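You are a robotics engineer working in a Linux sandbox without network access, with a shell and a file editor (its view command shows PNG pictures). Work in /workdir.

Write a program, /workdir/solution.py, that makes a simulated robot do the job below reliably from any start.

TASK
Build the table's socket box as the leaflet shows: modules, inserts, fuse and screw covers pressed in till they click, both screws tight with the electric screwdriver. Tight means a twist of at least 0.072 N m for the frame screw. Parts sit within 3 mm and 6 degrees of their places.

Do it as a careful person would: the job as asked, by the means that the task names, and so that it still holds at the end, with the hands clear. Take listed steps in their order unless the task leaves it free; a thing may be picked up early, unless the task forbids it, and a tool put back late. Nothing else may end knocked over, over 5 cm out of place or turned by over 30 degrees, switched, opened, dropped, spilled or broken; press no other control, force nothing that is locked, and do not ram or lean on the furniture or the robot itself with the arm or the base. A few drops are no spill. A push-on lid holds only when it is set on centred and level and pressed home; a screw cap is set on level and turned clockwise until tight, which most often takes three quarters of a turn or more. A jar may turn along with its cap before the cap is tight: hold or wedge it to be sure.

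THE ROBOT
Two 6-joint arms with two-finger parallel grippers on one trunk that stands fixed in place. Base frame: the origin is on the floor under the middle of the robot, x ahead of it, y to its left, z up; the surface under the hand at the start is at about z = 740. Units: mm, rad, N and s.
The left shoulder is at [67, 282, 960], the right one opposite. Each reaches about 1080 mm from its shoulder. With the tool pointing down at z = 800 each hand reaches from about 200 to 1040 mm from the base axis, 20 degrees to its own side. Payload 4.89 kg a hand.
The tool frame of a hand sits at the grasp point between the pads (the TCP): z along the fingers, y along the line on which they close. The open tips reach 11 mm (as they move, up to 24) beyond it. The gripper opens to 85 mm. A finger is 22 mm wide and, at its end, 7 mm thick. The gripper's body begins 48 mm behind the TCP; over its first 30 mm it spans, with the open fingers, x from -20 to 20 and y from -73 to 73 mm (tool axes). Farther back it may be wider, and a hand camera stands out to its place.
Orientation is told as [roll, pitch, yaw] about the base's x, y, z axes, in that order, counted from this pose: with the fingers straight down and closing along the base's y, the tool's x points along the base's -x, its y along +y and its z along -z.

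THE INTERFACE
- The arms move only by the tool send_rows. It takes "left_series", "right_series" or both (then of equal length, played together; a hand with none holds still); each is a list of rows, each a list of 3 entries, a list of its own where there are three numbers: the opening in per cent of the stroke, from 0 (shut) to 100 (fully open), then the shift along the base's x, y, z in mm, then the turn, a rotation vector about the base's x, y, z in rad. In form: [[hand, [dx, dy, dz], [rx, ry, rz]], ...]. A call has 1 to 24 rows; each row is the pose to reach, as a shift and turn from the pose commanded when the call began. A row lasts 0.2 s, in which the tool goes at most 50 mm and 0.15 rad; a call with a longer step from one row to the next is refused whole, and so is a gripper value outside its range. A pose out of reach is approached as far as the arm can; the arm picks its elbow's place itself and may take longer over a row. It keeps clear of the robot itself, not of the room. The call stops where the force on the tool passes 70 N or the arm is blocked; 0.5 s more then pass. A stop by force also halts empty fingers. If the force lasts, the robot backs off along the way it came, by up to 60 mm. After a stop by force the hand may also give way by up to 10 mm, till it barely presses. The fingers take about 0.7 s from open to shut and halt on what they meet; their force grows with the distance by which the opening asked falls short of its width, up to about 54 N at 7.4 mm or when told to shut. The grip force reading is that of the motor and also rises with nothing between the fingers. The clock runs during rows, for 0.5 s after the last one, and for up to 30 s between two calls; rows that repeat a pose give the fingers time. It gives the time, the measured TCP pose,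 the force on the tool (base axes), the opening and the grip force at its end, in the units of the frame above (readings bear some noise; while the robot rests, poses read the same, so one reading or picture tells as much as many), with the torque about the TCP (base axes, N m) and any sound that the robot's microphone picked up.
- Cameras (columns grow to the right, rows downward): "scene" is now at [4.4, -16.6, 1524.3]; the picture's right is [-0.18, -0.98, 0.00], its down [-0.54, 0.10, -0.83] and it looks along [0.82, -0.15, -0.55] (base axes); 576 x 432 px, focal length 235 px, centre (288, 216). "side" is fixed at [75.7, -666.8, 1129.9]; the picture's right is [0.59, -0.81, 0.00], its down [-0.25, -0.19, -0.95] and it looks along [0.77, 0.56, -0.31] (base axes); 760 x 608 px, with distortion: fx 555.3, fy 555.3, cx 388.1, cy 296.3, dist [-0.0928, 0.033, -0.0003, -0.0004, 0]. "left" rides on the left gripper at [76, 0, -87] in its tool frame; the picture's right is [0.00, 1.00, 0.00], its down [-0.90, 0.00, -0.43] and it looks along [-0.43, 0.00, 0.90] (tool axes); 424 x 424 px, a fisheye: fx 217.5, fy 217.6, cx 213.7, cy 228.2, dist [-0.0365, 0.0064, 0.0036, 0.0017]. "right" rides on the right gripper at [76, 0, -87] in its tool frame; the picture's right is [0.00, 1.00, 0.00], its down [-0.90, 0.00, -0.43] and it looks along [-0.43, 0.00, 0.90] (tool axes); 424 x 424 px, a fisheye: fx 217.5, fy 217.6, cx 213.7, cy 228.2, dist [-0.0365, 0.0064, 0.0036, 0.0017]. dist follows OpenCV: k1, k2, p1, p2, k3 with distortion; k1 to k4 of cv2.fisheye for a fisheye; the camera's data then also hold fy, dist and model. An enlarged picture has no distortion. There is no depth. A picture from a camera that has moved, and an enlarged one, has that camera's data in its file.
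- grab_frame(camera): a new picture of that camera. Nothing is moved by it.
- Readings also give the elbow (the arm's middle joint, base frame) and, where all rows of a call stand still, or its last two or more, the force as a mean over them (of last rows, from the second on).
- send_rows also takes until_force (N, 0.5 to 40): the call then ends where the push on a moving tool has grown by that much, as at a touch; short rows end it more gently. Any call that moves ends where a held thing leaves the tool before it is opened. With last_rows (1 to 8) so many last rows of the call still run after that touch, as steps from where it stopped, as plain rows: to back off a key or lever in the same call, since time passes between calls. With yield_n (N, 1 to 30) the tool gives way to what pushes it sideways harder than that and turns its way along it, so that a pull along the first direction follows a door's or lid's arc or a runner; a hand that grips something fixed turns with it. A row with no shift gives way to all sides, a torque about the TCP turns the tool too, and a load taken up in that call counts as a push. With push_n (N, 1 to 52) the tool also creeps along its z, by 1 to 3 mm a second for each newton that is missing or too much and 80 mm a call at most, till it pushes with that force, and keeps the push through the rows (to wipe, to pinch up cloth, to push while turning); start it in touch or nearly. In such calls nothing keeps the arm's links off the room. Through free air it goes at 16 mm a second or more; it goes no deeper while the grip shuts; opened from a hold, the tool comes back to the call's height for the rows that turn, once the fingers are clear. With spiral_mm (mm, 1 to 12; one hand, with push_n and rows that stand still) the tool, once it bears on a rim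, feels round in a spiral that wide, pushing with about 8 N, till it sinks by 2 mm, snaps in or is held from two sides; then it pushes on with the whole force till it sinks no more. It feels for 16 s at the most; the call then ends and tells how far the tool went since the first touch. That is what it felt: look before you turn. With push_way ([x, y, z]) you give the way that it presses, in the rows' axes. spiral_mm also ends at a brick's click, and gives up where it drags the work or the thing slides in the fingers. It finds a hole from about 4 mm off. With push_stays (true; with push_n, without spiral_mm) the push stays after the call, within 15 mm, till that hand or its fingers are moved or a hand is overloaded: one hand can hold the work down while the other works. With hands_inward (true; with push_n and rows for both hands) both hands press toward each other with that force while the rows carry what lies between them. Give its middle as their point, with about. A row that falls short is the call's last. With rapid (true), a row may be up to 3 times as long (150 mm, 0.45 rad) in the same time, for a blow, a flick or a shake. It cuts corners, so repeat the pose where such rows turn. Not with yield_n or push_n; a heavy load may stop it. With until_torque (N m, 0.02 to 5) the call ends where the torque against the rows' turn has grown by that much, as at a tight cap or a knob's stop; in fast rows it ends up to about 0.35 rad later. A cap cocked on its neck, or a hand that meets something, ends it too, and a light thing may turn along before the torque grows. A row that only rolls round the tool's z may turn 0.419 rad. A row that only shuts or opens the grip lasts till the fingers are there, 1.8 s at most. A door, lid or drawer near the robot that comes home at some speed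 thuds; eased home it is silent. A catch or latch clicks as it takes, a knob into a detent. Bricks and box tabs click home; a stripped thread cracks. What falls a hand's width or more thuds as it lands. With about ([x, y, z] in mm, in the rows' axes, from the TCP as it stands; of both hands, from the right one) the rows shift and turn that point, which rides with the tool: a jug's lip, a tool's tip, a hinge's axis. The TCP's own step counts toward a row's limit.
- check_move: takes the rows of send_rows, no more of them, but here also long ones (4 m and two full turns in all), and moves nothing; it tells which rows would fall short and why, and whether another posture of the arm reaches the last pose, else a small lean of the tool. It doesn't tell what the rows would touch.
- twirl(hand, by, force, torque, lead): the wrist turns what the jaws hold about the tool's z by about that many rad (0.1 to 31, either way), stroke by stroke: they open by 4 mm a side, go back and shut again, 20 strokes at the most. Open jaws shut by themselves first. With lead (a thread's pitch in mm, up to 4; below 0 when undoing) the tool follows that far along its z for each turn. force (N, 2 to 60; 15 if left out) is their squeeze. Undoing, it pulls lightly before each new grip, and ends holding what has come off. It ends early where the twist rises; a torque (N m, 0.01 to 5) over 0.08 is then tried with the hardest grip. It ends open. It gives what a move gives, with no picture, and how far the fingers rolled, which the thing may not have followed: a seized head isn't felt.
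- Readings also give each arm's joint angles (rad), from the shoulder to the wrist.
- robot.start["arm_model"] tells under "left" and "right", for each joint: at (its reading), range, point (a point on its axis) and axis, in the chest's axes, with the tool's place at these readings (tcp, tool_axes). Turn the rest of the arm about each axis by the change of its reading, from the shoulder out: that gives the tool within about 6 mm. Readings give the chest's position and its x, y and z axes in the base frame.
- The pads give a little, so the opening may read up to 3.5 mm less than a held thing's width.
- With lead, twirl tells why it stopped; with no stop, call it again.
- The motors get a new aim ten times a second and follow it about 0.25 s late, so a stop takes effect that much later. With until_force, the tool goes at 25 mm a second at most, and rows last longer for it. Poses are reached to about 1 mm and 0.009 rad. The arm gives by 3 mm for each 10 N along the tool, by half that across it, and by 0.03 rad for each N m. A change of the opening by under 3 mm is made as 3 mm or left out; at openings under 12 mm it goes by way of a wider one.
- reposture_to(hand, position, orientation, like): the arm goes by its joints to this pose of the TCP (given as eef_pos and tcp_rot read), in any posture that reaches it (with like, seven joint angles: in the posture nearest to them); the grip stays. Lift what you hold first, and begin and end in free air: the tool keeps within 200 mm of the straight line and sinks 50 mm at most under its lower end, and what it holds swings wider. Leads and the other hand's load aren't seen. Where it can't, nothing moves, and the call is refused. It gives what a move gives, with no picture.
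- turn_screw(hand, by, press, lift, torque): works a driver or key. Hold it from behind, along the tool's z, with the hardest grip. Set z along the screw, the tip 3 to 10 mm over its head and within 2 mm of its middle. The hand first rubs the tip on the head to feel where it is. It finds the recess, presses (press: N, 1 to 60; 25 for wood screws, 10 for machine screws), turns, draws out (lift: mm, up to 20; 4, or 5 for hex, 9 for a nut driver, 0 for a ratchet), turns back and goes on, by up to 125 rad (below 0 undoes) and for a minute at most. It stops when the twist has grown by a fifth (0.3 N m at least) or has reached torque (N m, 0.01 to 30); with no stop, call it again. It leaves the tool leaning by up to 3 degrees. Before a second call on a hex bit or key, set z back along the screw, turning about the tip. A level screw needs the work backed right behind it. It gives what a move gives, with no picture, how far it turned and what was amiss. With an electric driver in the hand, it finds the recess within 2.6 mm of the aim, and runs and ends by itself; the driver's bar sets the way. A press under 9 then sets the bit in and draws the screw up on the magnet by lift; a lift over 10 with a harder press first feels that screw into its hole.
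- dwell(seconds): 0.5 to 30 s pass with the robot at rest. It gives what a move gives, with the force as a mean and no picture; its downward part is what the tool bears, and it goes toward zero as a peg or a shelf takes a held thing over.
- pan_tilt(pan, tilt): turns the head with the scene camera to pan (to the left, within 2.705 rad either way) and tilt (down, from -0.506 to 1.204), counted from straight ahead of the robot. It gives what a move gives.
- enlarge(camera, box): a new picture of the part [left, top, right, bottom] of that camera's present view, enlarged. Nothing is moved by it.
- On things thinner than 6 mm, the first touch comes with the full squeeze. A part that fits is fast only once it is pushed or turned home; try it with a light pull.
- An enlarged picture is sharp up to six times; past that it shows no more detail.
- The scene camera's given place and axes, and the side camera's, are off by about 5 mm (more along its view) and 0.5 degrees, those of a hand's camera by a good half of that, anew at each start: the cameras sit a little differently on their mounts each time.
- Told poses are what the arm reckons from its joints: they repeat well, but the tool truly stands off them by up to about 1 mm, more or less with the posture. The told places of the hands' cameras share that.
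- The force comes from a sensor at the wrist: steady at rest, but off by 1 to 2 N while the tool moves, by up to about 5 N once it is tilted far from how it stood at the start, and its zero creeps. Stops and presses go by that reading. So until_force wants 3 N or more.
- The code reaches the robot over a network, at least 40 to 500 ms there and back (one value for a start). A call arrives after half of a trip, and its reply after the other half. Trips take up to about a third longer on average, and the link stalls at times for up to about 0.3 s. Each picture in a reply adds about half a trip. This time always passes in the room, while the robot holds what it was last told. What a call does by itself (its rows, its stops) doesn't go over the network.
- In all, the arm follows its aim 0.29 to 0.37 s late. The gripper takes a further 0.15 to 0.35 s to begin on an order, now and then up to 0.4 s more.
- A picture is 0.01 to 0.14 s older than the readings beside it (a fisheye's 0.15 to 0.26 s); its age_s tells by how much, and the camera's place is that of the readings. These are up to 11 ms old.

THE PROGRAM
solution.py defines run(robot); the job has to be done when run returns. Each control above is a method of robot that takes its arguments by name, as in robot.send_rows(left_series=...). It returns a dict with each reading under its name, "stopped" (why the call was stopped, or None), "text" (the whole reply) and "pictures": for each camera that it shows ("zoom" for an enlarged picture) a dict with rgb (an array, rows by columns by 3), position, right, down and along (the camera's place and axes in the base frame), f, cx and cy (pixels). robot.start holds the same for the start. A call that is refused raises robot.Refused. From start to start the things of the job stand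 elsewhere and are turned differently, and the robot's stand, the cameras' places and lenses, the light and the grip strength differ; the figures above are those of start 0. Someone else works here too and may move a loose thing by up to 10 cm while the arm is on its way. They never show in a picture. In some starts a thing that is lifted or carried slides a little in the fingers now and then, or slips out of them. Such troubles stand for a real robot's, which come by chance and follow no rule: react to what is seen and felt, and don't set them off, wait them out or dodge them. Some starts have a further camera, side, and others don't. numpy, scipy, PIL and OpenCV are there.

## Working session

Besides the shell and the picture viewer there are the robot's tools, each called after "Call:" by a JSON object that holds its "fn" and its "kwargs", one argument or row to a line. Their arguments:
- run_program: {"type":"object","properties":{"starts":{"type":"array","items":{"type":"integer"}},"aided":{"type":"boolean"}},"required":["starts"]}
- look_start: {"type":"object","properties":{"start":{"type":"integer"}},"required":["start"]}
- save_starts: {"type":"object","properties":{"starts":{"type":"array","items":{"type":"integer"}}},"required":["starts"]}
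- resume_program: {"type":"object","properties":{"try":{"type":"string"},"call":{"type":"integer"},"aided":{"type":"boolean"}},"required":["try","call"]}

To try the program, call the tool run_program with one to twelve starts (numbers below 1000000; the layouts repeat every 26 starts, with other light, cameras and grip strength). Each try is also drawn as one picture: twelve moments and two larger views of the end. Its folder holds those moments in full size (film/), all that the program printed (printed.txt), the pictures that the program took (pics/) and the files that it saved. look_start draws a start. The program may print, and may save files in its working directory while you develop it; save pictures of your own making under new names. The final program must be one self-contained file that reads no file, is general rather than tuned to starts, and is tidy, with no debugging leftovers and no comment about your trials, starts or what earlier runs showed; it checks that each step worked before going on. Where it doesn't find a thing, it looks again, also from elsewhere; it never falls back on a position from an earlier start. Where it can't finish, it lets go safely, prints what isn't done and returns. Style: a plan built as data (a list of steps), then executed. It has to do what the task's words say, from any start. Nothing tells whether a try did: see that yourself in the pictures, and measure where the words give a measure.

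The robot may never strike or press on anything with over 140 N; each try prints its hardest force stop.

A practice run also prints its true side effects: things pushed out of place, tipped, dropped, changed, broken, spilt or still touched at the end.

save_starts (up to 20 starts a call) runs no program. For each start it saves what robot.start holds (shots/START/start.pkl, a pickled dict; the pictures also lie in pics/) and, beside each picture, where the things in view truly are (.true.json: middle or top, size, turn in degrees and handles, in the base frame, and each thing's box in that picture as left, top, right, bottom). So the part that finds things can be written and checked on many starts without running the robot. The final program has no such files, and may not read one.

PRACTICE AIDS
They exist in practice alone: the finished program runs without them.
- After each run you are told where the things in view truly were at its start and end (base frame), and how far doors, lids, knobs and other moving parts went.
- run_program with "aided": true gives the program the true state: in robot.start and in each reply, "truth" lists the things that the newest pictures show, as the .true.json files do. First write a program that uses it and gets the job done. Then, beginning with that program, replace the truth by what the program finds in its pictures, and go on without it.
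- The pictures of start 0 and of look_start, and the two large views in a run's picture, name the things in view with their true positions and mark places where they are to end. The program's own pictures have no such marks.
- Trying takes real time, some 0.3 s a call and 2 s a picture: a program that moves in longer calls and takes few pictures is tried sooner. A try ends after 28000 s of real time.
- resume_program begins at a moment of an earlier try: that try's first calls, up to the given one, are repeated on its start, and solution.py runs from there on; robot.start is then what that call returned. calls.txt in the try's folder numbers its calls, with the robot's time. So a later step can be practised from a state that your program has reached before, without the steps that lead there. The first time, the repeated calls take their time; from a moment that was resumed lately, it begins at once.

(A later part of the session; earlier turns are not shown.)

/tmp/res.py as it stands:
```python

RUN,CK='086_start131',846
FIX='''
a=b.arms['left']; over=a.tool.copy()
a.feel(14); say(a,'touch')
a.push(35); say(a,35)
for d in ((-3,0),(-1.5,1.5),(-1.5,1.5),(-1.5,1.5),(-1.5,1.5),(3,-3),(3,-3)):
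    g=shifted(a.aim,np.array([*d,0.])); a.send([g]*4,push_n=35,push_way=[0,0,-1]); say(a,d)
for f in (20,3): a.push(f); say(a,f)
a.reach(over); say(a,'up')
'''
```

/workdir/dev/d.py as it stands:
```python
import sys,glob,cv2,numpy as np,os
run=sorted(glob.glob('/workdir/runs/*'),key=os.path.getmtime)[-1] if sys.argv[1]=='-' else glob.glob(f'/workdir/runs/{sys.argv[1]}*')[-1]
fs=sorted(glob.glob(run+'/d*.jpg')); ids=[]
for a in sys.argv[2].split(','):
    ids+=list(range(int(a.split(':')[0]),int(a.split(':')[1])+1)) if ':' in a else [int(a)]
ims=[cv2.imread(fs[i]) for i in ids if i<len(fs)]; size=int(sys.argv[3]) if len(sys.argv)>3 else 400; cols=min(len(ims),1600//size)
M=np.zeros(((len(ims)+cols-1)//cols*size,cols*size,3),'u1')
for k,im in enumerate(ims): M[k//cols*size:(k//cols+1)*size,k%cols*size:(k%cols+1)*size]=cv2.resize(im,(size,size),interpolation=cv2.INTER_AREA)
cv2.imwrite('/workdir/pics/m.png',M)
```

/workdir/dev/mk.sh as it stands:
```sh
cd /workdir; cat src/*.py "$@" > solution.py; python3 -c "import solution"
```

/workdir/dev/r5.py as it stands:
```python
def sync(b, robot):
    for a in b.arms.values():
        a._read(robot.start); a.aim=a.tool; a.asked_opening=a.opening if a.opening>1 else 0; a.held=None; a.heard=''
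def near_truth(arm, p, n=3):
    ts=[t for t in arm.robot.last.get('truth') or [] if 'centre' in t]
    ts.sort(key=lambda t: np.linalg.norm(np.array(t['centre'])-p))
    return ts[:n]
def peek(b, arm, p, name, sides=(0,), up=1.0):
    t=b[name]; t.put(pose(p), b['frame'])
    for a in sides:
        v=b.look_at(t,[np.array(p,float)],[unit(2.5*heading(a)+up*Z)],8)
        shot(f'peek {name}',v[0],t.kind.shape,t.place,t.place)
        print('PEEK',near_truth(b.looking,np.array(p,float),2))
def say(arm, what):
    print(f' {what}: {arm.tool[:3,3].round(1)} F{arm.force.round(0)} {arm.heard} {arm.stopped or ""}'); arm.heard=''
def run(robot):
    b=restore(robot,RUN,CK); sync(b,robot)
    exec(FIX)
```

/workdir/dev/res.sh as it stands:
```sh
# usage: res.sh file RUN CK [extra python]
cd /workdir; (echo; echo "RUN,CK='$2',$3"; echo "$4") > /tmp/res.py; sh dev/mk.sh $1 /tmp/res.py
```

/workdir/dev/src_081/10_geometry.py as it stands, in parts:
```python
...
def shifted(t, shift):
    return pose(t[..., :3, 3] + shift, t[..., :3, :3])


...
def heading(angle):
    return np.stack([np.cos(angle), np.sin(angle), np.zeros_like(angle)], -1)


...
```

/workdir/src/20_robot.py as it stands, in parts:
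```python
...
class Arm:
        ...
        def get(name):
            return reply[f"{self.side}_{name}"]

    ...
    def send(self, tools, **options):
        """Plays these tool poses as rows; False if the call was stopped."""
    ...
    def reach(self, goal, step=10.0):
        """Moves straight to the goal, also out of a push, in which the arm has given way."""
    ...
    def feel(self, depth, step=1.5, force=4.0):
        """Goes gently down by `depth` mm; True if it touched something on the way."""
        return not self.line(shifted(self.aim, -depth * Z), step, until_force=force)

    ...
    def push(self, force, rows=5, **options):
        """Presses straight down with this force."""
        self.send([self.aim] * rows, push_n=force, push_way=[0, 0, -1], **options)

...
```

```bash
cd /workdir; sh dev/res.sh dev/r5.py 086_start131 846 "FIX='''
a=b.arms['left']; over=a.tool.copy()
a.feel(14); say(a,'touch')
a.push(6); say(a,6)
for d in ((-0.3,1),(-0.3,1),(-0.3,1)):
    g=shifted(a.aim,np.array([*d,0.])); a.send([g]*4,push_n=6,push_way=[0,0,-1]); say(a,d)
for f in (20,30,40,20,3): a.push(f); say(a,f)
a.reach(over); say(a,'up')
'''"
```

```text
(no output)
```

Call:
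{"fn": "resume_program", "kwargs": {
  "try": "runs/086_start131",
  "call": 886,
  "aided": true
}}

```text
start 131: the program ran to its end; ended at 1815 s after 11 calls; force stops 0; side effects: none; picture: runs/090_start131/film.png
truly, at the start (base frame, mm): socket box housing middle [838.0, 114.0, 760.0], turned -73.0 degrees; power inlet middle [759.0, -202.0, 753.0], turned 50.0 degrees; cable grommet middle [769.0, -131.0, 753.0], turned 24.0 degrees; trim frame middle [709.0, 85.0, 745.0], turned -90.0 degrees; switch module middle [763.0, 510.0, 763.0], turned 108.0 degrees; mains module middle [659.0, 315.0, 762.0], turned 109.0 degrees; mains module middle [671.0, 445.0, 762.0], turned -25.0 degrees; charger module middle [996.0, 367.0, 762.0], turned -53.0 degrees; grey jack carrier middle [862.0, 379.0, 762.0], turned -30.0 degrees; beige jack carrier middle [767.0, 409.0, 762.0], turned 137.0 degrees; blue network insert middle [973.0, 6.0, 747.0], turned 124.0 degrees; yellow network insert middle [749.0, -269.0, 747.0], turned -126.0 degrees; purple video insert middle [723.0, -143.0, 747.0], turned -74.0 degrees; green audio insert middle [647.0, 62.0, 747.0], turned 107.0 degrees; fuse carrier middle [806.0, -379.0, 746.0], turned 56.0 degrees; frame screw middle [849.0, -93.0, 744.0], turned -140.0 degrees
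truly, at the end (base frame, mm): socket box housing middle [839.0, 114.0, 760.0], turned -73.0 degrees; power inlet middle [788.0, 279.0, 767.0], turned 107.0 degrees; trim frame middle [839.0, 113.0, 785.0], turned -73.0 degrees; switch module middle [803.0, 231.0, 772.0], turned -73.0 degrees; mains module middle [831.0, 137.0, 770.0], turned 107.0 degrees; mains module middle [817.0, 184.0, 770.0], turned -73.0 degrees; charger module middle [846.0, 90.0, 770.0], turned -73.0 degrees; grey jack carrier middle [860.0, 43.0, 770.0], turned -73.0 degrees; beige jack carrier middle [875.0, -3.0, 770.0], turned -73.0 degrees; purple video insert middle [872.0, 7.0, 782.0], turned -72.0 degrees; green audio insert middle [878.0, -13.0, 782.0], turned -73.0 degrees; fuse carrier middle [806.0, 220.0, 785.0], turned -148.0 degrees; screw cover middle [793.0, 262.0, 797.0], turned 140.0 degrees; screw cover middle [885.0, -35.0, 796.0], turned -68.0 degrees; leaflet middle [1135.0, 60.0, 873.0], turned -92.0 degrees
 touch: [793.9 262.4 826.7] F[-0.  0.  2.]  stopped in row 8 (left hand): the force on the tool changed by as much as was asked; the commanded pose now lies on the row's line, as far along as the tool got
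 6: [794.1 262.4 826.6] F[-0.  0.  6.]  
 (-0.3, 1): [794.3 262.8 826.5] F[-1. -1.  6.]  
 (-0.3, 1): [794.1 263.  826.6] F[-0. -2.  7.]  
 (-0.3, 1): [793.5 264.6 826.5] F[ 1. -2.  5.]  
 20: [793.9 265.  825.6] F[-2.  0. 21.] heard: snap 
 30: [793.9 265.  825.3] F[-5.  0. 29.]  
 40: [793.8 264.9 825.2] F[-8.  0. 39.]  
 20: [793.8 265.1 825.4] F[-1. -2. 19.]  
 3: [793.2 264.9 825.9] F[-0. -0.  4.]  
 up: [793.3 263.2 833. ] F[-0.  0.  2.]
```

```bash
cd /workdir; sh dev/res.sh dev/r5.py 086_start131 846 "FIX='''
a=b.arms['left']; over=a.tool.copy()
a.reach(shifted(over,np.array([0.9,-3,0])))
a.feel(14); say(a,'touch')
a.push(6); say(a,6)
for d in ((-0.6,2),(-0.6,2),(-0.6,2),(-0.6,2)):
    g=shifted(a.aim,np.array([*d,0.])); a.send([g]*4,push_n=6,push_way=[0,0,-1]); say(a,d)
for f in (20,30,40,20,3): a.push(f); say(a,f)
a.reach(over); say(a,'up')
'''"
```

```text
(no output)
```

Call:
{"fn": "resume_program", "kwargs": {
  "try": "runs/086_start131",
  "call": 886,
  "aided": true
}}

```text
start 131: the program ran to its end; ended at 1818 s after 13 calls; force stops 0; side effects: none; picture: runs/091_start131/film.png
truly, at the start (base frame, mm): socket box housing middle [838.0, 114.0, 760.0], turned -73.0 degrees; power inlet middle [759.0, -202.0, 753.0], turned 50.0 degrees; cable grommet middle [769.0, -131.0, 753.0], turned 24.0 degrees; trim frame middle [709.0, 85.0, 745.0], turned -90.0 degrees; switch module middle [763.0, 510.0, 763.0], turned 108.0 degrees; mains module middle [659.0, 315.0, 762.0], turned 109.0 degrees; mains module middle [671.0, 445.0, 762.0], turned -25.0 degrees; charger module middle [996.0, 367.0, 762.0], turned -53.0 degrees; grey jack carrier middle [862.0, 379.0, 762.0], turned -30.0 degrees; beige jack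 carrier middle [767.0, 409.0, 762.0], turned 137.0 degrees; blue network insert middle [973.0, 6.0, 747.0], turned 124.0 degrees; yellow network insert middle [749.0, -269.0, 747.0], turned -126.0 degrees; purple video insert middle [723.0, -143.0, 747.0], turned -74.0 degrees; green audio insert middle [647.0, 62.0, 747.0], turned 107.0 degrees; fuse carrier middle [806.0, -379.0, 746.0], turned 56.0 degrees; frame screw middle [849.0, -93.0, 744.0], turned -140.0 degrees
truly, at the end (base frame, mm): socket box housing middle [839.0, 114.0, 760.0], turned -73.0 degrees; power inlet middle [788.0, 279.0, 767.0], turned 107.0 degrees; trim frame middle [839.0, 113.0, 785.0], turned -73.0 degrees; switch module middle [803.0, 231.0, 772.0], turned -73.0 degrees; mains module middle [831.0, 137.0, 770.0], turned 107.0 degrees; mains module middle [817.0, 184.0, 770.0], turned -73.0 degrees; charger module middle [846.0, 90.0, 770.0], turned -73.0 degrees; grey jack carrier middle [860.0, 43.0, 770.0], turned -73.0 degrees; beige jack carrier middle [875.0, -3.0, 770.0], turned -73.0 degrees; purple video insert middle [872.0, 7.0, 782.0], turned -72.0 degrees; green audio insert middle [878.0, -13.0, 782.0], turned -73.0 degrees; fuse carrier middle [806.0, 220.0, 785.0], turned -148.0 degrees; screw cover middle [794.0, 262.0, 798.0], turned 139.0 degrees; screw cover middle [885.0, -35.0, 796.0], turned -68.0 degrees; leaflet middle [1135.0, 60.0, 873.0], turned -92.0 degrees
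 touch: [794.5 259.5 826.8] F[-0.  0.  3.]  stopped in row 7 (left hand): the force on the tool changed by as much as was asked; the commanded pose now lies on the row's line, as far along as the tool got
 6: [794.8 259.5 826.6] F[-1.  0.  6.]  
 (-0.6, 2): [794.8 260.2 826.4] F[-0. -2.  5.]  
 (-0.6, 2): [793.6 262.5 826.6] F[ 0. -2.  6.]  
 (-0.6, 2): [793.9 264.7 826.4] F[ 0. -3.  5.]  
 (-0.6, 2): [793.2 266.2 826.2] F[-0. -3.  7.]  
 20: [793.6 266.3 825.7] F[-1. -3. 21.] heard: snap 
 30: [793.6 266.3 825.6] F[-4. -2. 30.]  
 40: [793.6 266.3 825.5] F[-7. -2. 39.]  
 20: [793.7 266.2 825.7] F[-1. -3. 19.]  
 3: [793.  267.  826.5] F[ 0. -0.  4.] heard: pop 
 up: [793.3 262.9 832.6] F[-0.  0.  2.]
```

```bash
cd /workdir; cat >> dev/r5.py <<'E'
def tru(b, arm, name='screw cover'):
    for cam in (arm.side,'scene'):
        r=arm.robot.grab_frame(camera=cam)
        ts=[t for t in r.get('truth') or [] if t['name']==name and np.linalg.norm(np.array(t['centre'])-arm.tool[:3,3])<60]
        if ts: print('   TRUE',cam,ts); return
    print('   none')
E
sh dev/res.sh dev/r5.py 086_start131 846 "FIX='''
a=b.arms['left']; over=a.tool.copy()
tru(b,a)
a.feel(14); say(a,'touch'); tru(b,a)
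for f in (10,14,18,25,45): a.push(f,push_stays=True); say(a,f); tru(b,a)
for f in (14,10,7,5,3): a.push(f,push_stays=True); say(a,f); tru(b,a)
a.reach(over); say(a,'up'); tru(b,a)
'''"
```

```text
(no output)
```

Call:
{"fn": "resume_program", "kwargs": {
  "try": "runs/086_start131",
  "call": 886,
  "aided": true
}}

```text
start 131: the program ran to its end; ended at 1821 s after 25 calls; force stops 0; side effects: none; picture: runs/092_start131/film.png
truly, at the start (base frame, mm): socket box housing middle [838.0, 114.0, 760.0], turned -73.0 degrees; power inlet middle [759.0, -202.0, 753.0], turned 50.0 degrees; cable grommet middle [769.0, -131.0, 753.0], turned 24.0 degrees; trim frame middle [709.0, 85.0, 745.0], turned -90.0 degrees; switch module middle [763.0, 510.0, 763.0], turned 108.0 degrees; mains module middle [659.0, 315.0, 762.0], turned 109.0 degrees; mains module middle [671.0, 445.0, 762.0], turned -25.0 degrees; charger module middle [996.0, 367.0, 762.0], turned -53.0 degrees; grey jack carrier middle [862.0, 379.0, 762.0], turned -30.0 degrees; beige jack carrier middle [767.0, 409.0, 762.0], turned 137.0 degrees; blue network insert middle [973.0, 6.0, 747.0], turned 124.0 degrees; yellow network insert middle [749.0, -269.0, 747.0], turned -126.0 degrees; purple video insert middle [723.0, -143.0, 747.0], turned -74.0 degrees; green audio insert middle [647.0, 62.0, 747.0], turned 107.0 degrees; fuse carrier middle [806.0, -379.0, 746.0], turned 56.0 degrees; frame screw middle [849.0, -93.0, 744.0], turned -140.0 degrees
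truly, at the end (base frame, mm): socket box housing middle [839.0, 114.0, 760.0], turned -73.0 degrees; power inlet middle [788.0, 279.0, 767.0], turned 107.0 degrees; trim frame middle [839.0, 113.0, 785.0], turned -73.0 degrees; switch module middle [803.0, 231.0, 772.0], turned -73.0 degrees; mains module middle [831.0, 137.0, 770.0], turned 107.0 degrees; mains module middle [817.0, 184.0, 770.0], turned -73.0 degrees; charger module middle [846.0, 90.0, 770.0], turned -73.0 degrees; grey jack carrier middle [860.0, 43.0, 770.0], turned -73.0 degrees; beige jack carrier middle [875.0, -3.0, 770.0], turned -73.0 degrees; green audio insert middle [878.0, -13.0, 782.0], turned -73.0 degrees; fuse carrier middle [806.0, 220.0, 785.0], turned -148.0 degrees; screw cover middle [794.0, 261.0, 798.0], turned 142.0 degrees; screw cover middle [885.0, -35.0, 796.0], turned -68.0 degrees; leaflet middle [1135.0, 60.0, 873.0], turned -92.0 degrees
2.]  stopped in row 9 (left hand): the force on the tool changed by as much as was asked; the commanded pose now lies on the row's line, as far along as the tool got
   TRUE left [{'name': 'screw cover', 'centre': [794.0, 261.0, 798.0], 'size': [16.0, 16.0, 11.0], 'yaw': 143.0, 'tilt': 0, 'foot_top_z': [792.0, 803.0]}]
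 10: [794.6 262.5 826.2] F[-2.  0. 12.]  
   TRUE left [{'name': 'screw cover', 'centre': [794.0, 261.0, 798.0], 'size': [16.0, 16.0, 11.0], 'yaw': 143.0, 'tilt': 1, 'foot_top_z': [792.0, 803.0]}]
 14: [794.7 262.3 826.2] F[-0.  0. 13.] heard: snap 
   TRUE left [{'name': 'screw cover', 'centre': [794.0, 261.0, 797.0], 'size': [16.0, 16.0, 11.0], 'yaw': 142.0, 'tilt': 3, 'foot_top_z': [791.0, 803.0]}]
 18: [794.6 262.2 826.1] F[-2.  1. 19.]  
   TRUE left [{'name': 'screw cover', 'centre': [794.0, 261.0, 797.0], 'size': [16.0, 16.0, 11.0], 'yaw': 142.0, 'tilt': 2, 'foot_top_z': [791.0, 803.0]}]
 25: [794.6 262.2 825.9] F[-3.  1. 25.]  
   TRUE left [{'name': 'screw cover', 'centre': [794.0, 261.0, 797.0], 'size': [16.0, 16.0, 11.0], 'yaw': 142.0, 'tilt': 2, 'foot_top_z': [791.0, 803.0]}]
 45: [794.6 262.2 825.7] F[-9.  2. 44.]  
   TRUE left [{'name': 'screw cover', 'centre': [794.0, 261.0, 797.0], 'size': [16.0, 16.0, 11.0], 'yaw': 142.0, 'tilt': 3, 'foot_top_z': [791.0, 803.0]}]
 14: [794.7 262.3 826.2] F[-0.  1. 14.]  
   TRUE left [{'name': 'screw cover', 'centre': [794.0, 261.0, 797.0], 'size': [16.0, 16.0, 11.0], 'yaw': 142.0, 'tilt': 2, 'foot_top_z': [791.0, 803.0]}]
 10: [794.7 262.3 826.2] F[ 0.  0. 11.]  
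   TRUE left [{'name': 'screw cover', 'centre': [794.0, 261.0, 797.0], 'size': [16.0, 16.0, 11.0], 'yaw': 142.0, 'tilt': 2, 'foot_top_z': [791.0, 803.0]}]
 7: [794.7 262.3 826.3] F[1. 1. 7.]  
   TRUE left [{'name': 'screw cover', 'centre': [794.0, 261.0, 797.0], 'size': [16.0, 16.0, 11.0], 'yaw': 142.0, 'tilt': 2, 'foot_top_z': [791.0, 803.0]}]
 5: [794.7 262.3 826.4] F[2. 0. 5.]  
   TRUE left [{'name': 'screw cover', 'centre': [794.0, 261.0, 797.0], 'size': [16.0, 16.0, 11.0], 'yaw': 142.0, 'tilt': 2, 'foot_top_z': [791.0, 803.0]}]
 3: [793.9 262.1 826.6] F[-0. -0.  3.] heard: pop 
   TRUE left [{'name': 'screw cover', 'centre': [794.0, 261.0, 798.0], 'size': [16.0, 16.0, 11.0], 'yaw': 142.0, 'tilt': 0, 'foot_top_z': [792.0, 803.0]}]
 up: [794.  262.2 832.8] F[ 0. -0.  1.]  
   TRUE left [{'name': 'screw cover', 'centre': [794.0, 261.0, 798.0], 'size': [16.0, 16.0, 11.0], 'yaw': 142.0, 'tilt': 0, 'foot_top_z': [792.0, 803.0]}]
```

```bash
cd /workdir; cat >> dev/r5.py <<'E'
def tr(arm):
    r=arm.robot.grab_frame(camera=arm.side)
    return [(t['centre'],t['yaw'],t['tilt']) for t in r.get('truth') or [] if t['name']=='screw cover' and np.linalg.norm(np.array(t['centre'])-arm.tool[:3,3])<60]
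def drag_test(a, over, degs, length=5):
    for d in degs:
        w=heading(math.radians(d)); a.heard=''
        a.reach(shifted(over,-length/2*w)); a.feel(14); a.push(6)
        g=a.aim; a.send([shifted(g,k*length/5*w) for k in (1,2,3,4,5,5,5)],push_n=6,push_way=[0,0,-1]); p=a.tool[:3,3].round(1); f=a.force.round(0)
        t0=tr(a); a.push(30,push_stays=True); z=a.tool[2,3]; t1=tr(a); a.push(3); z3=a.tool[2,3]; a.reach(over)
        print(d,p,f,t0,'|',round(z,1),t1,round(z3,1),a.heard.replace('heard:',''))
        if a.heard.endswith('snap'): break
E
sh dev/res.sh dev/r5.py 086_start131 846 "FIX='''
a=b.arms['left']; over=a.tool.copy(); over[:2,3]=793.3,262
drag_test(a,over,(-73,-28,17,-118,-163,62,152,107))
'''"
```

```text
(no output)
```

Call:
{"fn": "resume_program", "kwargs": {
  "try": "runs/086_start131",
  "call": 886,
  "aided": true
}}

```text
start 131: the program ran to its end; ended at 1883 s after 63 calls; force stops 0; side effects: none; picture: runs/093_start131/film.png
truly, at the start (base frame, mm): socket box housing middle [838.0, 114.0, 760.0], turned -73.0 degrees; power inlet middle [759.0, -202.0, 753.0], turned 50.0 degrees; cable grommet middle [769.0, -131.0, 753.0], turned 24.0 degrees; trim frame middle [709.0, 85.0, 745.0], turned -90.0 degrees; switch module middle [763.0, 510.0, 763.0], turned 108.0 degrees; mains module middle [659.0, 315.0, 762.0], turned 109.0 degrees; mains module middle [671.0, 445.0, 762.0], turned -25.0 degrees; charger module middle [996.0, 367.0, 762.0], turned -53.0 degrees; grey jack carrier middle [862.0, 379.0, 762.0], turned -30.0 degrees; beige jack carrier middle [767.0, 409.0, 762.0], turned 137.0 degrees; blue network insert middle [973.0, 6.0, 747.0], turned 124.0 degrees; yellow network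 insert middle [749.0, -269.0, 747.0], turned -126.0 degrees; purple video insert middle [723.0, -143.0, 747.0], turned -74.0 degrees; green audio insert middle [647.0, 62.0, 747.0], turned 107.0 degrees; fuse carrier middle [806.0, -379.0, 746.0], turned 56.0 degrees; frame screw middle [849.0, -93.0, 744.0], turned -140.0 degrees
truly, at the end (base frame, mm): socket box housing middle [839.0, 114.0, 760.0], turned -73.0 degrees; power inlet middle [788.0, 279.0, 767.0], turned 107.0 degrees; trim frame middle [839.0, 113.0, 785.0], turned -73.0 degrees; switch module middle [803.0, 231.0, 772.0], turned -73.0 degrees; mains module middle [831.0, 137.0, 770.0], turned 107.0 degrees; mains module middle [817.0, 184.0, 770.0], turned -73.0 degrees; charger module middle [846.0, 90.0, 770.0], turned -73.0 degrees; grey jack carrier middle [860.0, 43.0, 770.0], turned -73.0 degrees; beige jack carrier middle [875.0, -3.0, 770.0], turned -73.0 degrees; yellow network insert middle [863.0, 33.0, 782.0], turned 107.0 degrees; purple video insert middle [872.0, 7.0, 782.0], turned -72.0 degrees; green audio insert middle [878.0, -13.0, 782.0], turned -73.0 degrees; fuse carrier middle [806.0, 220.0, 785.0], turned -148.0 degrees; screw cover middle [794.0, 261.0, 796.0], turned 141.0 degrees; screw cover middle [885.0, -35.0, 796.0], turned -68.0 degrees; leaflet middle [1135.0, 60.0, 873.0], turned -92.0 degrees
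-73 [794.  259.2 826.7] [-1.  3.  6.] [([793.0, 261.0, 798.0], 141.0, 1)] | 825.7 [([794.0, 261.0, 797.0], 141.0, 2)] 826.6  snap pop
-28 [794.8 261.1 826.6] [-3.  2.  6.] [([794.0, 262.0, 798.0], 141.0, 1)] | 825.7 [([794.0, 261.0, 797.0], 140.0, 3)] 826.8  snap pop
17 [795.7 262.7 826.6] [-0.  0.  6.] [([794.0, 262.0, 798.0], 140.0, 0)] | 825.6 [([794.0, 262.0, 797.0], 140.0, 4)] 826.7  snap pop
-118 [792.5 259.9 826.5] [1. 3. 6.] [([793.0, 261.0, 798.0], 141.0, 1)] | 825.6 [([794.0, 261.0, 797.0], 141.0, 3)] 826.6  snap pop
-163 [792.3 261.3 826.8] [1. 1. 5.] [([793.0, 261.0, 798.0], 141.0, 1)] | 825.9 [([793.0, 261.0, 797.0], 141.0, 2)] 826.8  snap pop
62 [794.7 263.6 826.4] [-1. -1.  6.] [([794.0, 262.0, 798.0], 140.0, 1)] | 825.5 [([794.0, 262.0, 797.0], 140.0, 3)] 826.5  snap pop
152 [791.7 262.3 826.7] [ 2. -0.  5.] [([793.0, 262.0, 798.0], 141.0, 1)] | 825.3 [([794.0, 261.0, 797.0], 141.0, 0)] 825.4  snap
```

```bash
cd /workdir; awk '/ck [0-9]+ 17 /{f=1} f' runs/086_start132/trace.txt | grep -v '^      ' | grep -v '    draw' | cut -c1-150 | sed -n 18,70p; cat runs/086_start132/printed.txt | tail -12; python3 dev/d.py 086_start132 112,114,115,134,135,136,137,138 330; cat src/55*
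```

```text
  tighten nudge [ 8.  -5.5] at [ 8.7 -4.5] depth 7.8 height -0.8  [-2.5 -1.2 -2.5]
  tighten nudge [-3.   7.5] at [-4.1  6.4] depth 7.7 height -0.7  [-1.6 -0.2 -2.6]
  tighten nudge [-4.5 -3.5] at [-2.4 -1.2] depth 12.7 height -5.7  [-1.3 -0.1 -3.6]
  bit height -0.3
  #136 head stand 0.88 [ 6.4 12.8 -0. ]
  #137 head driver 0.66 [-4.6  0.3 -0. ] [  7.  -3. -11.]
  hole [0. 0.] 0.3
  hole [-5.  0.] None
  in: touched True sunk 64.6 of 67.0 force [-1. -0. -3.] 
found screw 1 0.66 [1029. -150.  744.]
found aloft 0.70 [1012. -720.  792.]
  #138 inspect screw 1 0.41 lead 0.2 [ 6.6 -0.4  0. ] 
  #139 round screw 1 0.41 lead 0.0 [  5.8 -13.7   0.1] 
shove screw 1 right [ -39. -145.    0.] cost 1.27
  #143 inspect screw 1 0.12 lead 0.0 [-5.1 -3.6  0. ] 
  #144 round screw 1 0.13 lead 0.1 [-14.5  14.9  -0. ] 
found screw 1 0.65 [1038.  -73.  744.]
found aloft 0.65 [1004. -103.  792.]
  #148 inspect screw 1 0.41 lead 0.8 [ 6.4  1.5 -0. ] 
  #149 round screw 1 0.39 lead 0.4 [ 6.1 -1.   0.8] 
found screw 1 0.67 [1032. -167.  744.]
found aloft 0.52 [ 975. -730.  798.]
  #153 inspect screw 1 0.43 lead 0.1 [ 6.2 -1.4 -0. ] 
  #154 round screw 1 0.40 lead 0.5 [6.7 8.2 0.5] 
shove screw 1 right [ 0. 20.  0.] cost 2.69
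found screw 1 0.71 [1040.  -86.  744.]
found aloft 0.68 [1010. -100.  792.]
  #158 inspect screw 1 0.51 lead 0.9 [ 5.9 -7.5  0. ] 
  #159 round screw 1 0.73 lead 5.8 [14. -1.  0.] 
found screw 1 0.69 [1049.   62.  744.]
found aloft 0.57 [1004. -725.  798.]
  #163 inspect screw 1 0.45 lead 0.6 [5.2 7.2 0. ] 
  #164 round screw 1 0.60 lead 4.4 [12.6  1.2 -0. ] 
ck 1112 end
tighten the screw 1: the screw 1 is not in its hole
tighten the screw 1: the screw 1 is not where it was
tighten the screw 1: no hand gets at the screw 1
tighten the screw 1: the fingers did not get down beside the screw 1
tighten the screw 1: no hand gets at the screw 1
tighten the screw 1: no hand gets at the screw 1
FAILED at 17 tighten the screw 1


# ----------------------------------------------------------------------------
# The bench: what is known about the things, and how to go and look at them
# ----------------------------------------------------------------------------

THINGS = ["leaflet", "stand", "driver", "housing", "frame", "block", "switch", "mains 1", "mains 2",
          "charger", "grey carrier", "beige carrier", "inlet", "grommet", "fuse", "blue insert",
          "yellow insert", "purple insert", "green insert", "cover 1", "cover 2", "screw 1", "screw 2"]
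DRIVER_SEAT = pose([0, 0, 82.5 - BIT])
LOOKING_DISTANCE = 165.0
BOUNCE = 120.0      # how far a small part may go if it falls out of the hand


class Thing:
    """One thing on the table. Once it sits in another, or in a hand, it goes where that one goes."""

    def __init__(self, name):
        self.name, self.kind = name, KINDS[name.rstrip(" 12")]
        self.base, self.seat = None, None
        self.keyed = False      # whether it must keep its heading, although it looks the same either way
        self.clicked = False
        self.ground = TABLE     # the height of what it lies on
        self.lodged = False     # whether it is caught on the rim of its place
        self.upset = False      # whether it is in doubt how it lies
        self.last = None        # its pose when it got lost
        self.tried = []         # the tool poses in which it has been taken, or missed

    @property
    def place(self):
        return self.seat if self.base is None else self.base.place @ self.seat

    @property
    def root(self):
        return self if self.base is None else self.base.root

    @property
    def known(self):
        return self.seat is not None and (not isinstance(self.base, Thing) or self.base.known)

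    def alike(self):
        return self.kind.alike()[:1 if self.keyed else None]

    def put(self, place, base=None):
        self.base, self.seat = base, place if base is None else inverse(base.place) @ place

    def lose(self):
        self.last, self.upset, self.keyed, self.lodged, self.ground = self.place, True, False, False, TABLE
        self.put(None)

    def listen(self, arm):
        """Whether it has clicked home, by what was last heard of its catch: a snap as it took, or a pop as it let go."""
        snap, pop = arm.heard.rfind("snap"), arm.heard.rfind("pop")
        self.clicked = self.clicked if snap == pop else snap > pop
        return self.clicked

    def is_on(self, other):
        return self is other or isinstance(self.base, Thing) and self.base.is_on(other)


class Bench:
    def __init__(self, robot):
        self.arms = {side: Arm(robot, side) for side in SIDES}
        self.head = Head(robot)
        self.things = {name: Thing(name) for name in THINGS}
        self.top = None

    def __getitem__(self, name):
        return self.things[name]

    def movable(self):
        """The known parts that lie on the table."""
        return [thing for thing in self.things.values() if thing.kind.holds and thing.base is None and thing.known]

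    def boxes(self, *without):
        """The bulk of all known things but these, and what sits on them."""
        known = [thing for thing in self.things.values() if thing.known and not any(map(thing.is_on, without))]
        return sum((thing.kind.shape.boxes.moved(thing.place) for thing in known), Boxes())

    def whole(self, thing):
        """The thing's shape together with all that sits on it."""
        shape = Shape(thing.kind.shape.spacing).add(thing.kind.shape, pose())
        shape.tells = thing.kind.shape.tells
        for other in self.things.values():
            if other.base is thing:
                shape.add(self.whole(other), other.seat)
        return shape

    def travel(self, arm, goal):
        """Takes the hand to the goal through free air; the other arm keeps out of the way."""
        for other in self.arms.values():
            if other is not arm:
                self.park(other)
        self._go(arm, goal)

    def spread(self, arm, opening):
        """Opens or shuts the empty hand, where there is room for that."""
        balls = np.vstack([hand_balls(round(arm.opening)), hand_balls(opening)])
        if abs(arm.opening - opening) > 1:
            if clearance(arm.side, arm.aim[None], balls, self.boxes())[0] < 3:
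                self.park(arm)
            arm.grip(opening)

    def park(self, arm):
        self._go(arm, pose([460, -450 * SIDES[arm.side], 1050], DOWN))

    def bare_way(self, thing, goal):
        """Two points by which a small thing is carried to the goal over bare table, so that a slip does least harm."""
        if thing.kind.shape.size > 100:
            return ()
        ground, reach = TopView.floor_plan()[::4, ::4], thing.kind.shape.size / 3 + 25
        housing = self["housing"].kind.shape.boxes.moved(self["housing"].place)
        risk = 1 + sum(weight * (1 - room).clip(0, 1) for weight, room in (
            (6, self.boxes(thing).distance(ground) / reach), (12, housing.distance(ground) / reach),
            (8, self.top.inland(ground) / reach), (4, self.top.inland(ground) / BOUNCE)))
        points = np.vstack([thing.place[:2, 3], goal[:2], ground[18:58:4, 20:172:4, :2].reshape(-1, 2)])
        cells, legs = (points - ground[0, 0, :2])[:, ::-1] / 8, np.linalg.norm(points - points[:, None], axis=-1)
        costs = legs * sum(look_up(risk[None], 0, share * cells + (1 - share) * cells[:, None])
                           for share in np.linspace(0.02, 0.98, 25))
        total = costs[0, :, None] + costs + costs[:, 1]
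        return points[[k for k in np.unravel_index(total.argmin(), total.shape) if k > 1]]

    def _go(self, arm, goal):
        distance, angle = gap(goal, arm.aim)
        if distance < 1 and angle < 0.01:
            return
        balls, boxes = hand_balls(round(arm.opening)), self.boxes(arm.held)
        if arm.held:
            load = apply(arm.held.seat, self.whole(arm.held).boxes.points())
            balls = np.vstack([balls, np.pad(load, ((0, 0), (0, 1)))])
        vias = self.bare_way(arm.held, point_of(goal, arm.held.seat[:3, 3])) if arm.held and distance > 60 else ()
        rows = route(arm.side, arm.aim, goal, balls, boxes, arm.held is not None, vias)
        if rows is None:
            raise Trouble(f"the {arm.side} arm finds no free way")
        near = sum(distance < 45 and angle < 0.01 for distance, angle in (gap(row, goal) for row in rows[1:]))
        near *= balls_floor(goal, balls) < TABLE + 70       # low down, it may meet a thing that has been moved
        if not (arm.send(rows[:len(rows) - near]) and arm.send(rows[len(rows) - near:], until_force=9)):
            raise Trouble(f"the {arm.side} arm did not get through ({arm.stopped})")
        if gap(arm.tool, goal)[0] > 2.5:
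            arm.reach(goal)

    def _overview(self, offset):
        """Pictures of the whole table from above; the cameras are set up on the way."""
        pictures = []
        for side, arm in self.arms.items():
            stations = [(770, 0.0, 715, y) for y in (520, 312, 104)] + [(900, 0.25, 955, y) for y in (104, 312, 520)]
            taken, ready = [], arm.table is not None
            self.spread(arm, STROKE)
            for x, lean, target, y in stations:
                y = offset - y * SIDES[side]
                self.travel(arm, pose([x - abs(offset) / 2, y, 1035], turn(-lean * Y) @ DOWN))
                ready = ready or calibrate(arm)
                taken.append(arm.photo(np.array([target, y, TABLE + 10]), 165))
            arm.table = np.median([picture.rgb[120:300:4, 120:300:4] for picture in taken], (0, 1, 2)) + 3
            for picture in taken:
                picture.table, picture.place = arm.table, arm.camera(picture.tool)
            pictures += taken
        return pictures

    def _find(self, thing, pictures):
        """Looks for a thing all over the table. One that has fallen may also have come to rest on another."""
        kind, shape, boxes = thing.kind, self.whole(thing), self.boxes()
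        top = TopView(pictures, boxes)
        place, score = top.find(kind, shape, kind.rests * thing.upset)
        note(f"found {thing.name} {score:.2f} {place is not None and place[:3, 3].round()}") if score < 0.6 or thing.upset else None
        thing.put(place)
        if thing.last is not None and thing.name == "frame" and score < 0.75:
            place, support = top.find_askew(kind, thing.last)
            note(f"found askew {support:.2f} {place[:3, 3].round()} {place[2, :3].round(2)}")
            if support > kind.seen and place[2, 3] > TABLE + 9:
                thing.put(place, self["housing"])
                thing.lodged, thing.upset = True, False
        elif thing.upset and shape.size < 35:
            place, aloft = TopView(pictures, self.boxes(*self.movable())).find(kind, shape, kind.rests, TABLE + 48)
            note(f"found aloft {aloft:.2f} {place is not None and place[:3, 3].round()}")
            if aloft > score:
                column = place[:3, 3] * (1, 1, 0) + np.arange(TABLE + 20, TABLE + 70)[:, None] * Z
                solid = column[boxes.distance(column) < 3]
                if len(solid):
                    thing.ground = solid[-1, 2] - 2.5
                    thing.put(kind.rested(place, thing.ground))

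    def survey(self, offset=0.0):
        """Finds every loose thing: where it was, or if that is in doubt, anywhere on the table."""
        pictures = self._overview(offset)
        self.top = TopView(pictures, Boxes())
        loose = [thing for thing in self.things.values() if thing.base is None or thing.lodged and thing.upset]
        for thing in loose:
            if thing.seat is not None:
                place, score = locate_in(pictures, self.boxes(thing), self.whole(thing), thing.place,
                                         min(thing.kind.swing(thing.place), 0.1))
                thing.put(place)
                if score < thing.kind.seen or thing.upset:
                    thing.lose()
        for thing in loose:
            if thing.name == "driver" and thing.seat is None:
                stand = self["stand"]
                stand.put(stand.place @ stand.kind.alike()[int(stand.place[1, 0] > 0)])
                thing.put(stand.place @ DRIVER_SEAT, stand)
            elif thing.seat is None:
                self._find(thing, pictures)
            if thing.seat is None and thing.name in ("stand", "housing"):
                raise Trouble(f"the {thing.name} is not in sight")
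        for picture in pictures:
            picture.cache.clear()

    def viewpoint(self, thing, points, directions):
        """An arm, its pose and one of the points to see the thing at, as nearly as can be from its direction."""
        boxes, others, best = self.boxes(), self.boxes(thing), (np.inf, None)
        for (side, arm), angle in itertools.product(self.arms.items(), (0.4, 0.15)):
            sight = np.array([-math.sin(angle), 0, math.cos(angle)])
            for point, direction in zip(points, directions):
                eyes = point - LOOKING_DISTANCE * leanings() @ sight
                tools = pose(eyes - leanings() @ arm.mount[:3, 3], leanings())
                costs = (np.arccos((unit(eyes - point) @ direction).clip(-1, 1)) + 0.1 * arm.parked
                         + 0.03 * np.abs(Posture(side, tools).roll - Posture(side, arm.aim).roll)
                         + 0.1 * np.arccos(-tools[:, 2, 2].clip(-1, 1))
                         + 0.3 * ~Posture(side, shifted(tools, 50 * Z)).ok)
                order = [k for k in np.argsort(costs) if costs[k] < best[0]]
                free = clearance(side, tools[order], hand_balls(STROKE), boxes) > 12
                corners, close = point + 5 * np.array([X, -X, Y, -Y]) + 2 * Z, others.near(point, LOOKING_DISTANCE)
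                for k in itertools.compress(order, free):
                    cost = costs[k] + close.hide(corners, eyes[k]).mean()
                    best = min(best, (cost, (arm, tools[k], point)), key=lambda pair: pair[0])
        if best[1] is None:
            raise Trouble(f"there is no place to see the {thing.name} from")
        return best[1]

    def look_at(self, thing, points, directions, margin):
        """Views of the thing from close by, from the handiest of these directions."""
        arm, tool, point = self.viewpoint(thing, points, directions)
        self.travel(arm, tool)
        shape = thing.kind.shape
        ends = apply(thing.place, [-150 * X, 150 * X])
        points = [point_of(thing.place, shape.middle)] if shape.size < 100 else [point, *ends]
        self.looking = arm  # dev
        return [View(arm.photo(point, min(shape.size / 2 + margin, 90)), self.boxes(thing)) for point in points]

    def inspect(self, thing):
        """Looks closely at a loose thing, in doubt from all sides: just where it lies, and which way round.

        False if it is there, but lies in none of its usual ways, as when it leans on something.
        """
        if thing.seat is None:
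            raise Trouble(f"the {thing.name} is not in sight")
        kind, shape = thing.kind, self.whole(thing)
        thing.put(kind.rested(thing.place, thing.ground))
        middle, before = point_of(thing.place, shape.middle), thing.place if thing.last is None else thing.last
        tells = [(point_of(thing.place, point), unit(thing.place[:3, :3] @ normal + Z))
                 for point, normal, _ in kind.shape.tells[:2] if thing.place[2, :3] @ normal > -0.5]
        views = self.look_at(thing, *zip(*(tells or [(middle, Z)])), 10)
        place, score, lead = recognise(kind, shape, [thing.place], views, 6, before)
        note(f"  #{shot(f'inspect {thing.name} {score:.2f}', views[0], shape, thing.place, place)} inspect {thing.name} {score:.2f} lead {lead:.1f} {(place - thing.place)[:3, 3].round(1)} {true_of(self.looking, thing, place)}", 2)
        if thing.upset or lead < 1.2 or score < kind.seen + 0.2 * (len(kind.rests) > 1):
            way = thing.place[:3, np.abs(thing.place[2, :3]).argmin()]
            for side in (way, np.cross(way, Z), -way, np.cross(Z, way)):
                with suppress(Trouble):
                    views += self.look_at(thing, [middle], [unit(side + Z)], 24)
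            guesses = kind.laid(thing.place, kind.rests, thing.ground)
            place, score, lead = recognise(kind, shape, guesses, views, 24, before, 1.5 * (not thing.upset))
            note(f"  #{[shot(f'round {thing.name} {score:.2f}', view, shape, thing.place, place) for view in views[1:]][0]} round {thing.name} {score:.2f} lead {lead:.1f} {(place - thing.place)[:3, 3].round(1)} {true_of(self.looking, thing, place)}")
            if score < kind.seen + 0.05:
                if thing.upset and thing.last is not None and score > 0.3:
                    return False
                thing.lose()
                raise Trouble(f"the {thing.name} is not where it was")
        thing.put(kind.rested(place, thing.ground))
        thing.upset, thing.last = lead < 1.2, None
        return True

    def confirm(self, thing, pictures, reach=5.0):
        """Corrects the place of a thing that isn't held by these pictures, if it shows in them."""
        def within(reach, swing):
            return locate(shape, thing.place, views, reach, min(thing.kind.swing(thing.place), swing))

        if thing.base is None:
            thing.put(thing.kind.rested(thing.place, thing.ground))
        shape, views = self.whole(thing), [View(picture, self.boxes(thing)) for picture in pictures]
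        if sum(len(view.outline(shape, thing.place)[0]) for view in views) < 25:
            return
        place, score = within(reach, 0.1)
        jump = shape.size < 100 and gap(place, thing.place)[0] > 2.5        # a glint or a shadow may have misled it
        for reach, swing, margin in ((1.5, 0.03, -0.08 * jump), (20, 0.3, 0.1)):
            if score < thing.kind.seen + 0.2 or margin < 0:
                other = within(reach, swing)
                place, score = other if other[1] > score + margin else (place, score)
        if shape.size > 100:
            place = settle(shape, place, thing.place[2, 3], views)
        note(f"  #{shot(f'confirm {thing.name} {score:.2f}', views[0], shape, thing.place, place)} confirm {thing.name} {score:.2f} {(place - thing.place)[:3, 3].round(1)}", 1 + (score > thing.kind.seen + 0.1))
        if score < thing.kind.seen:
            raise Trouble(f"the {thing.name} is not where it was")
        thing.put(place, thing.base)
```

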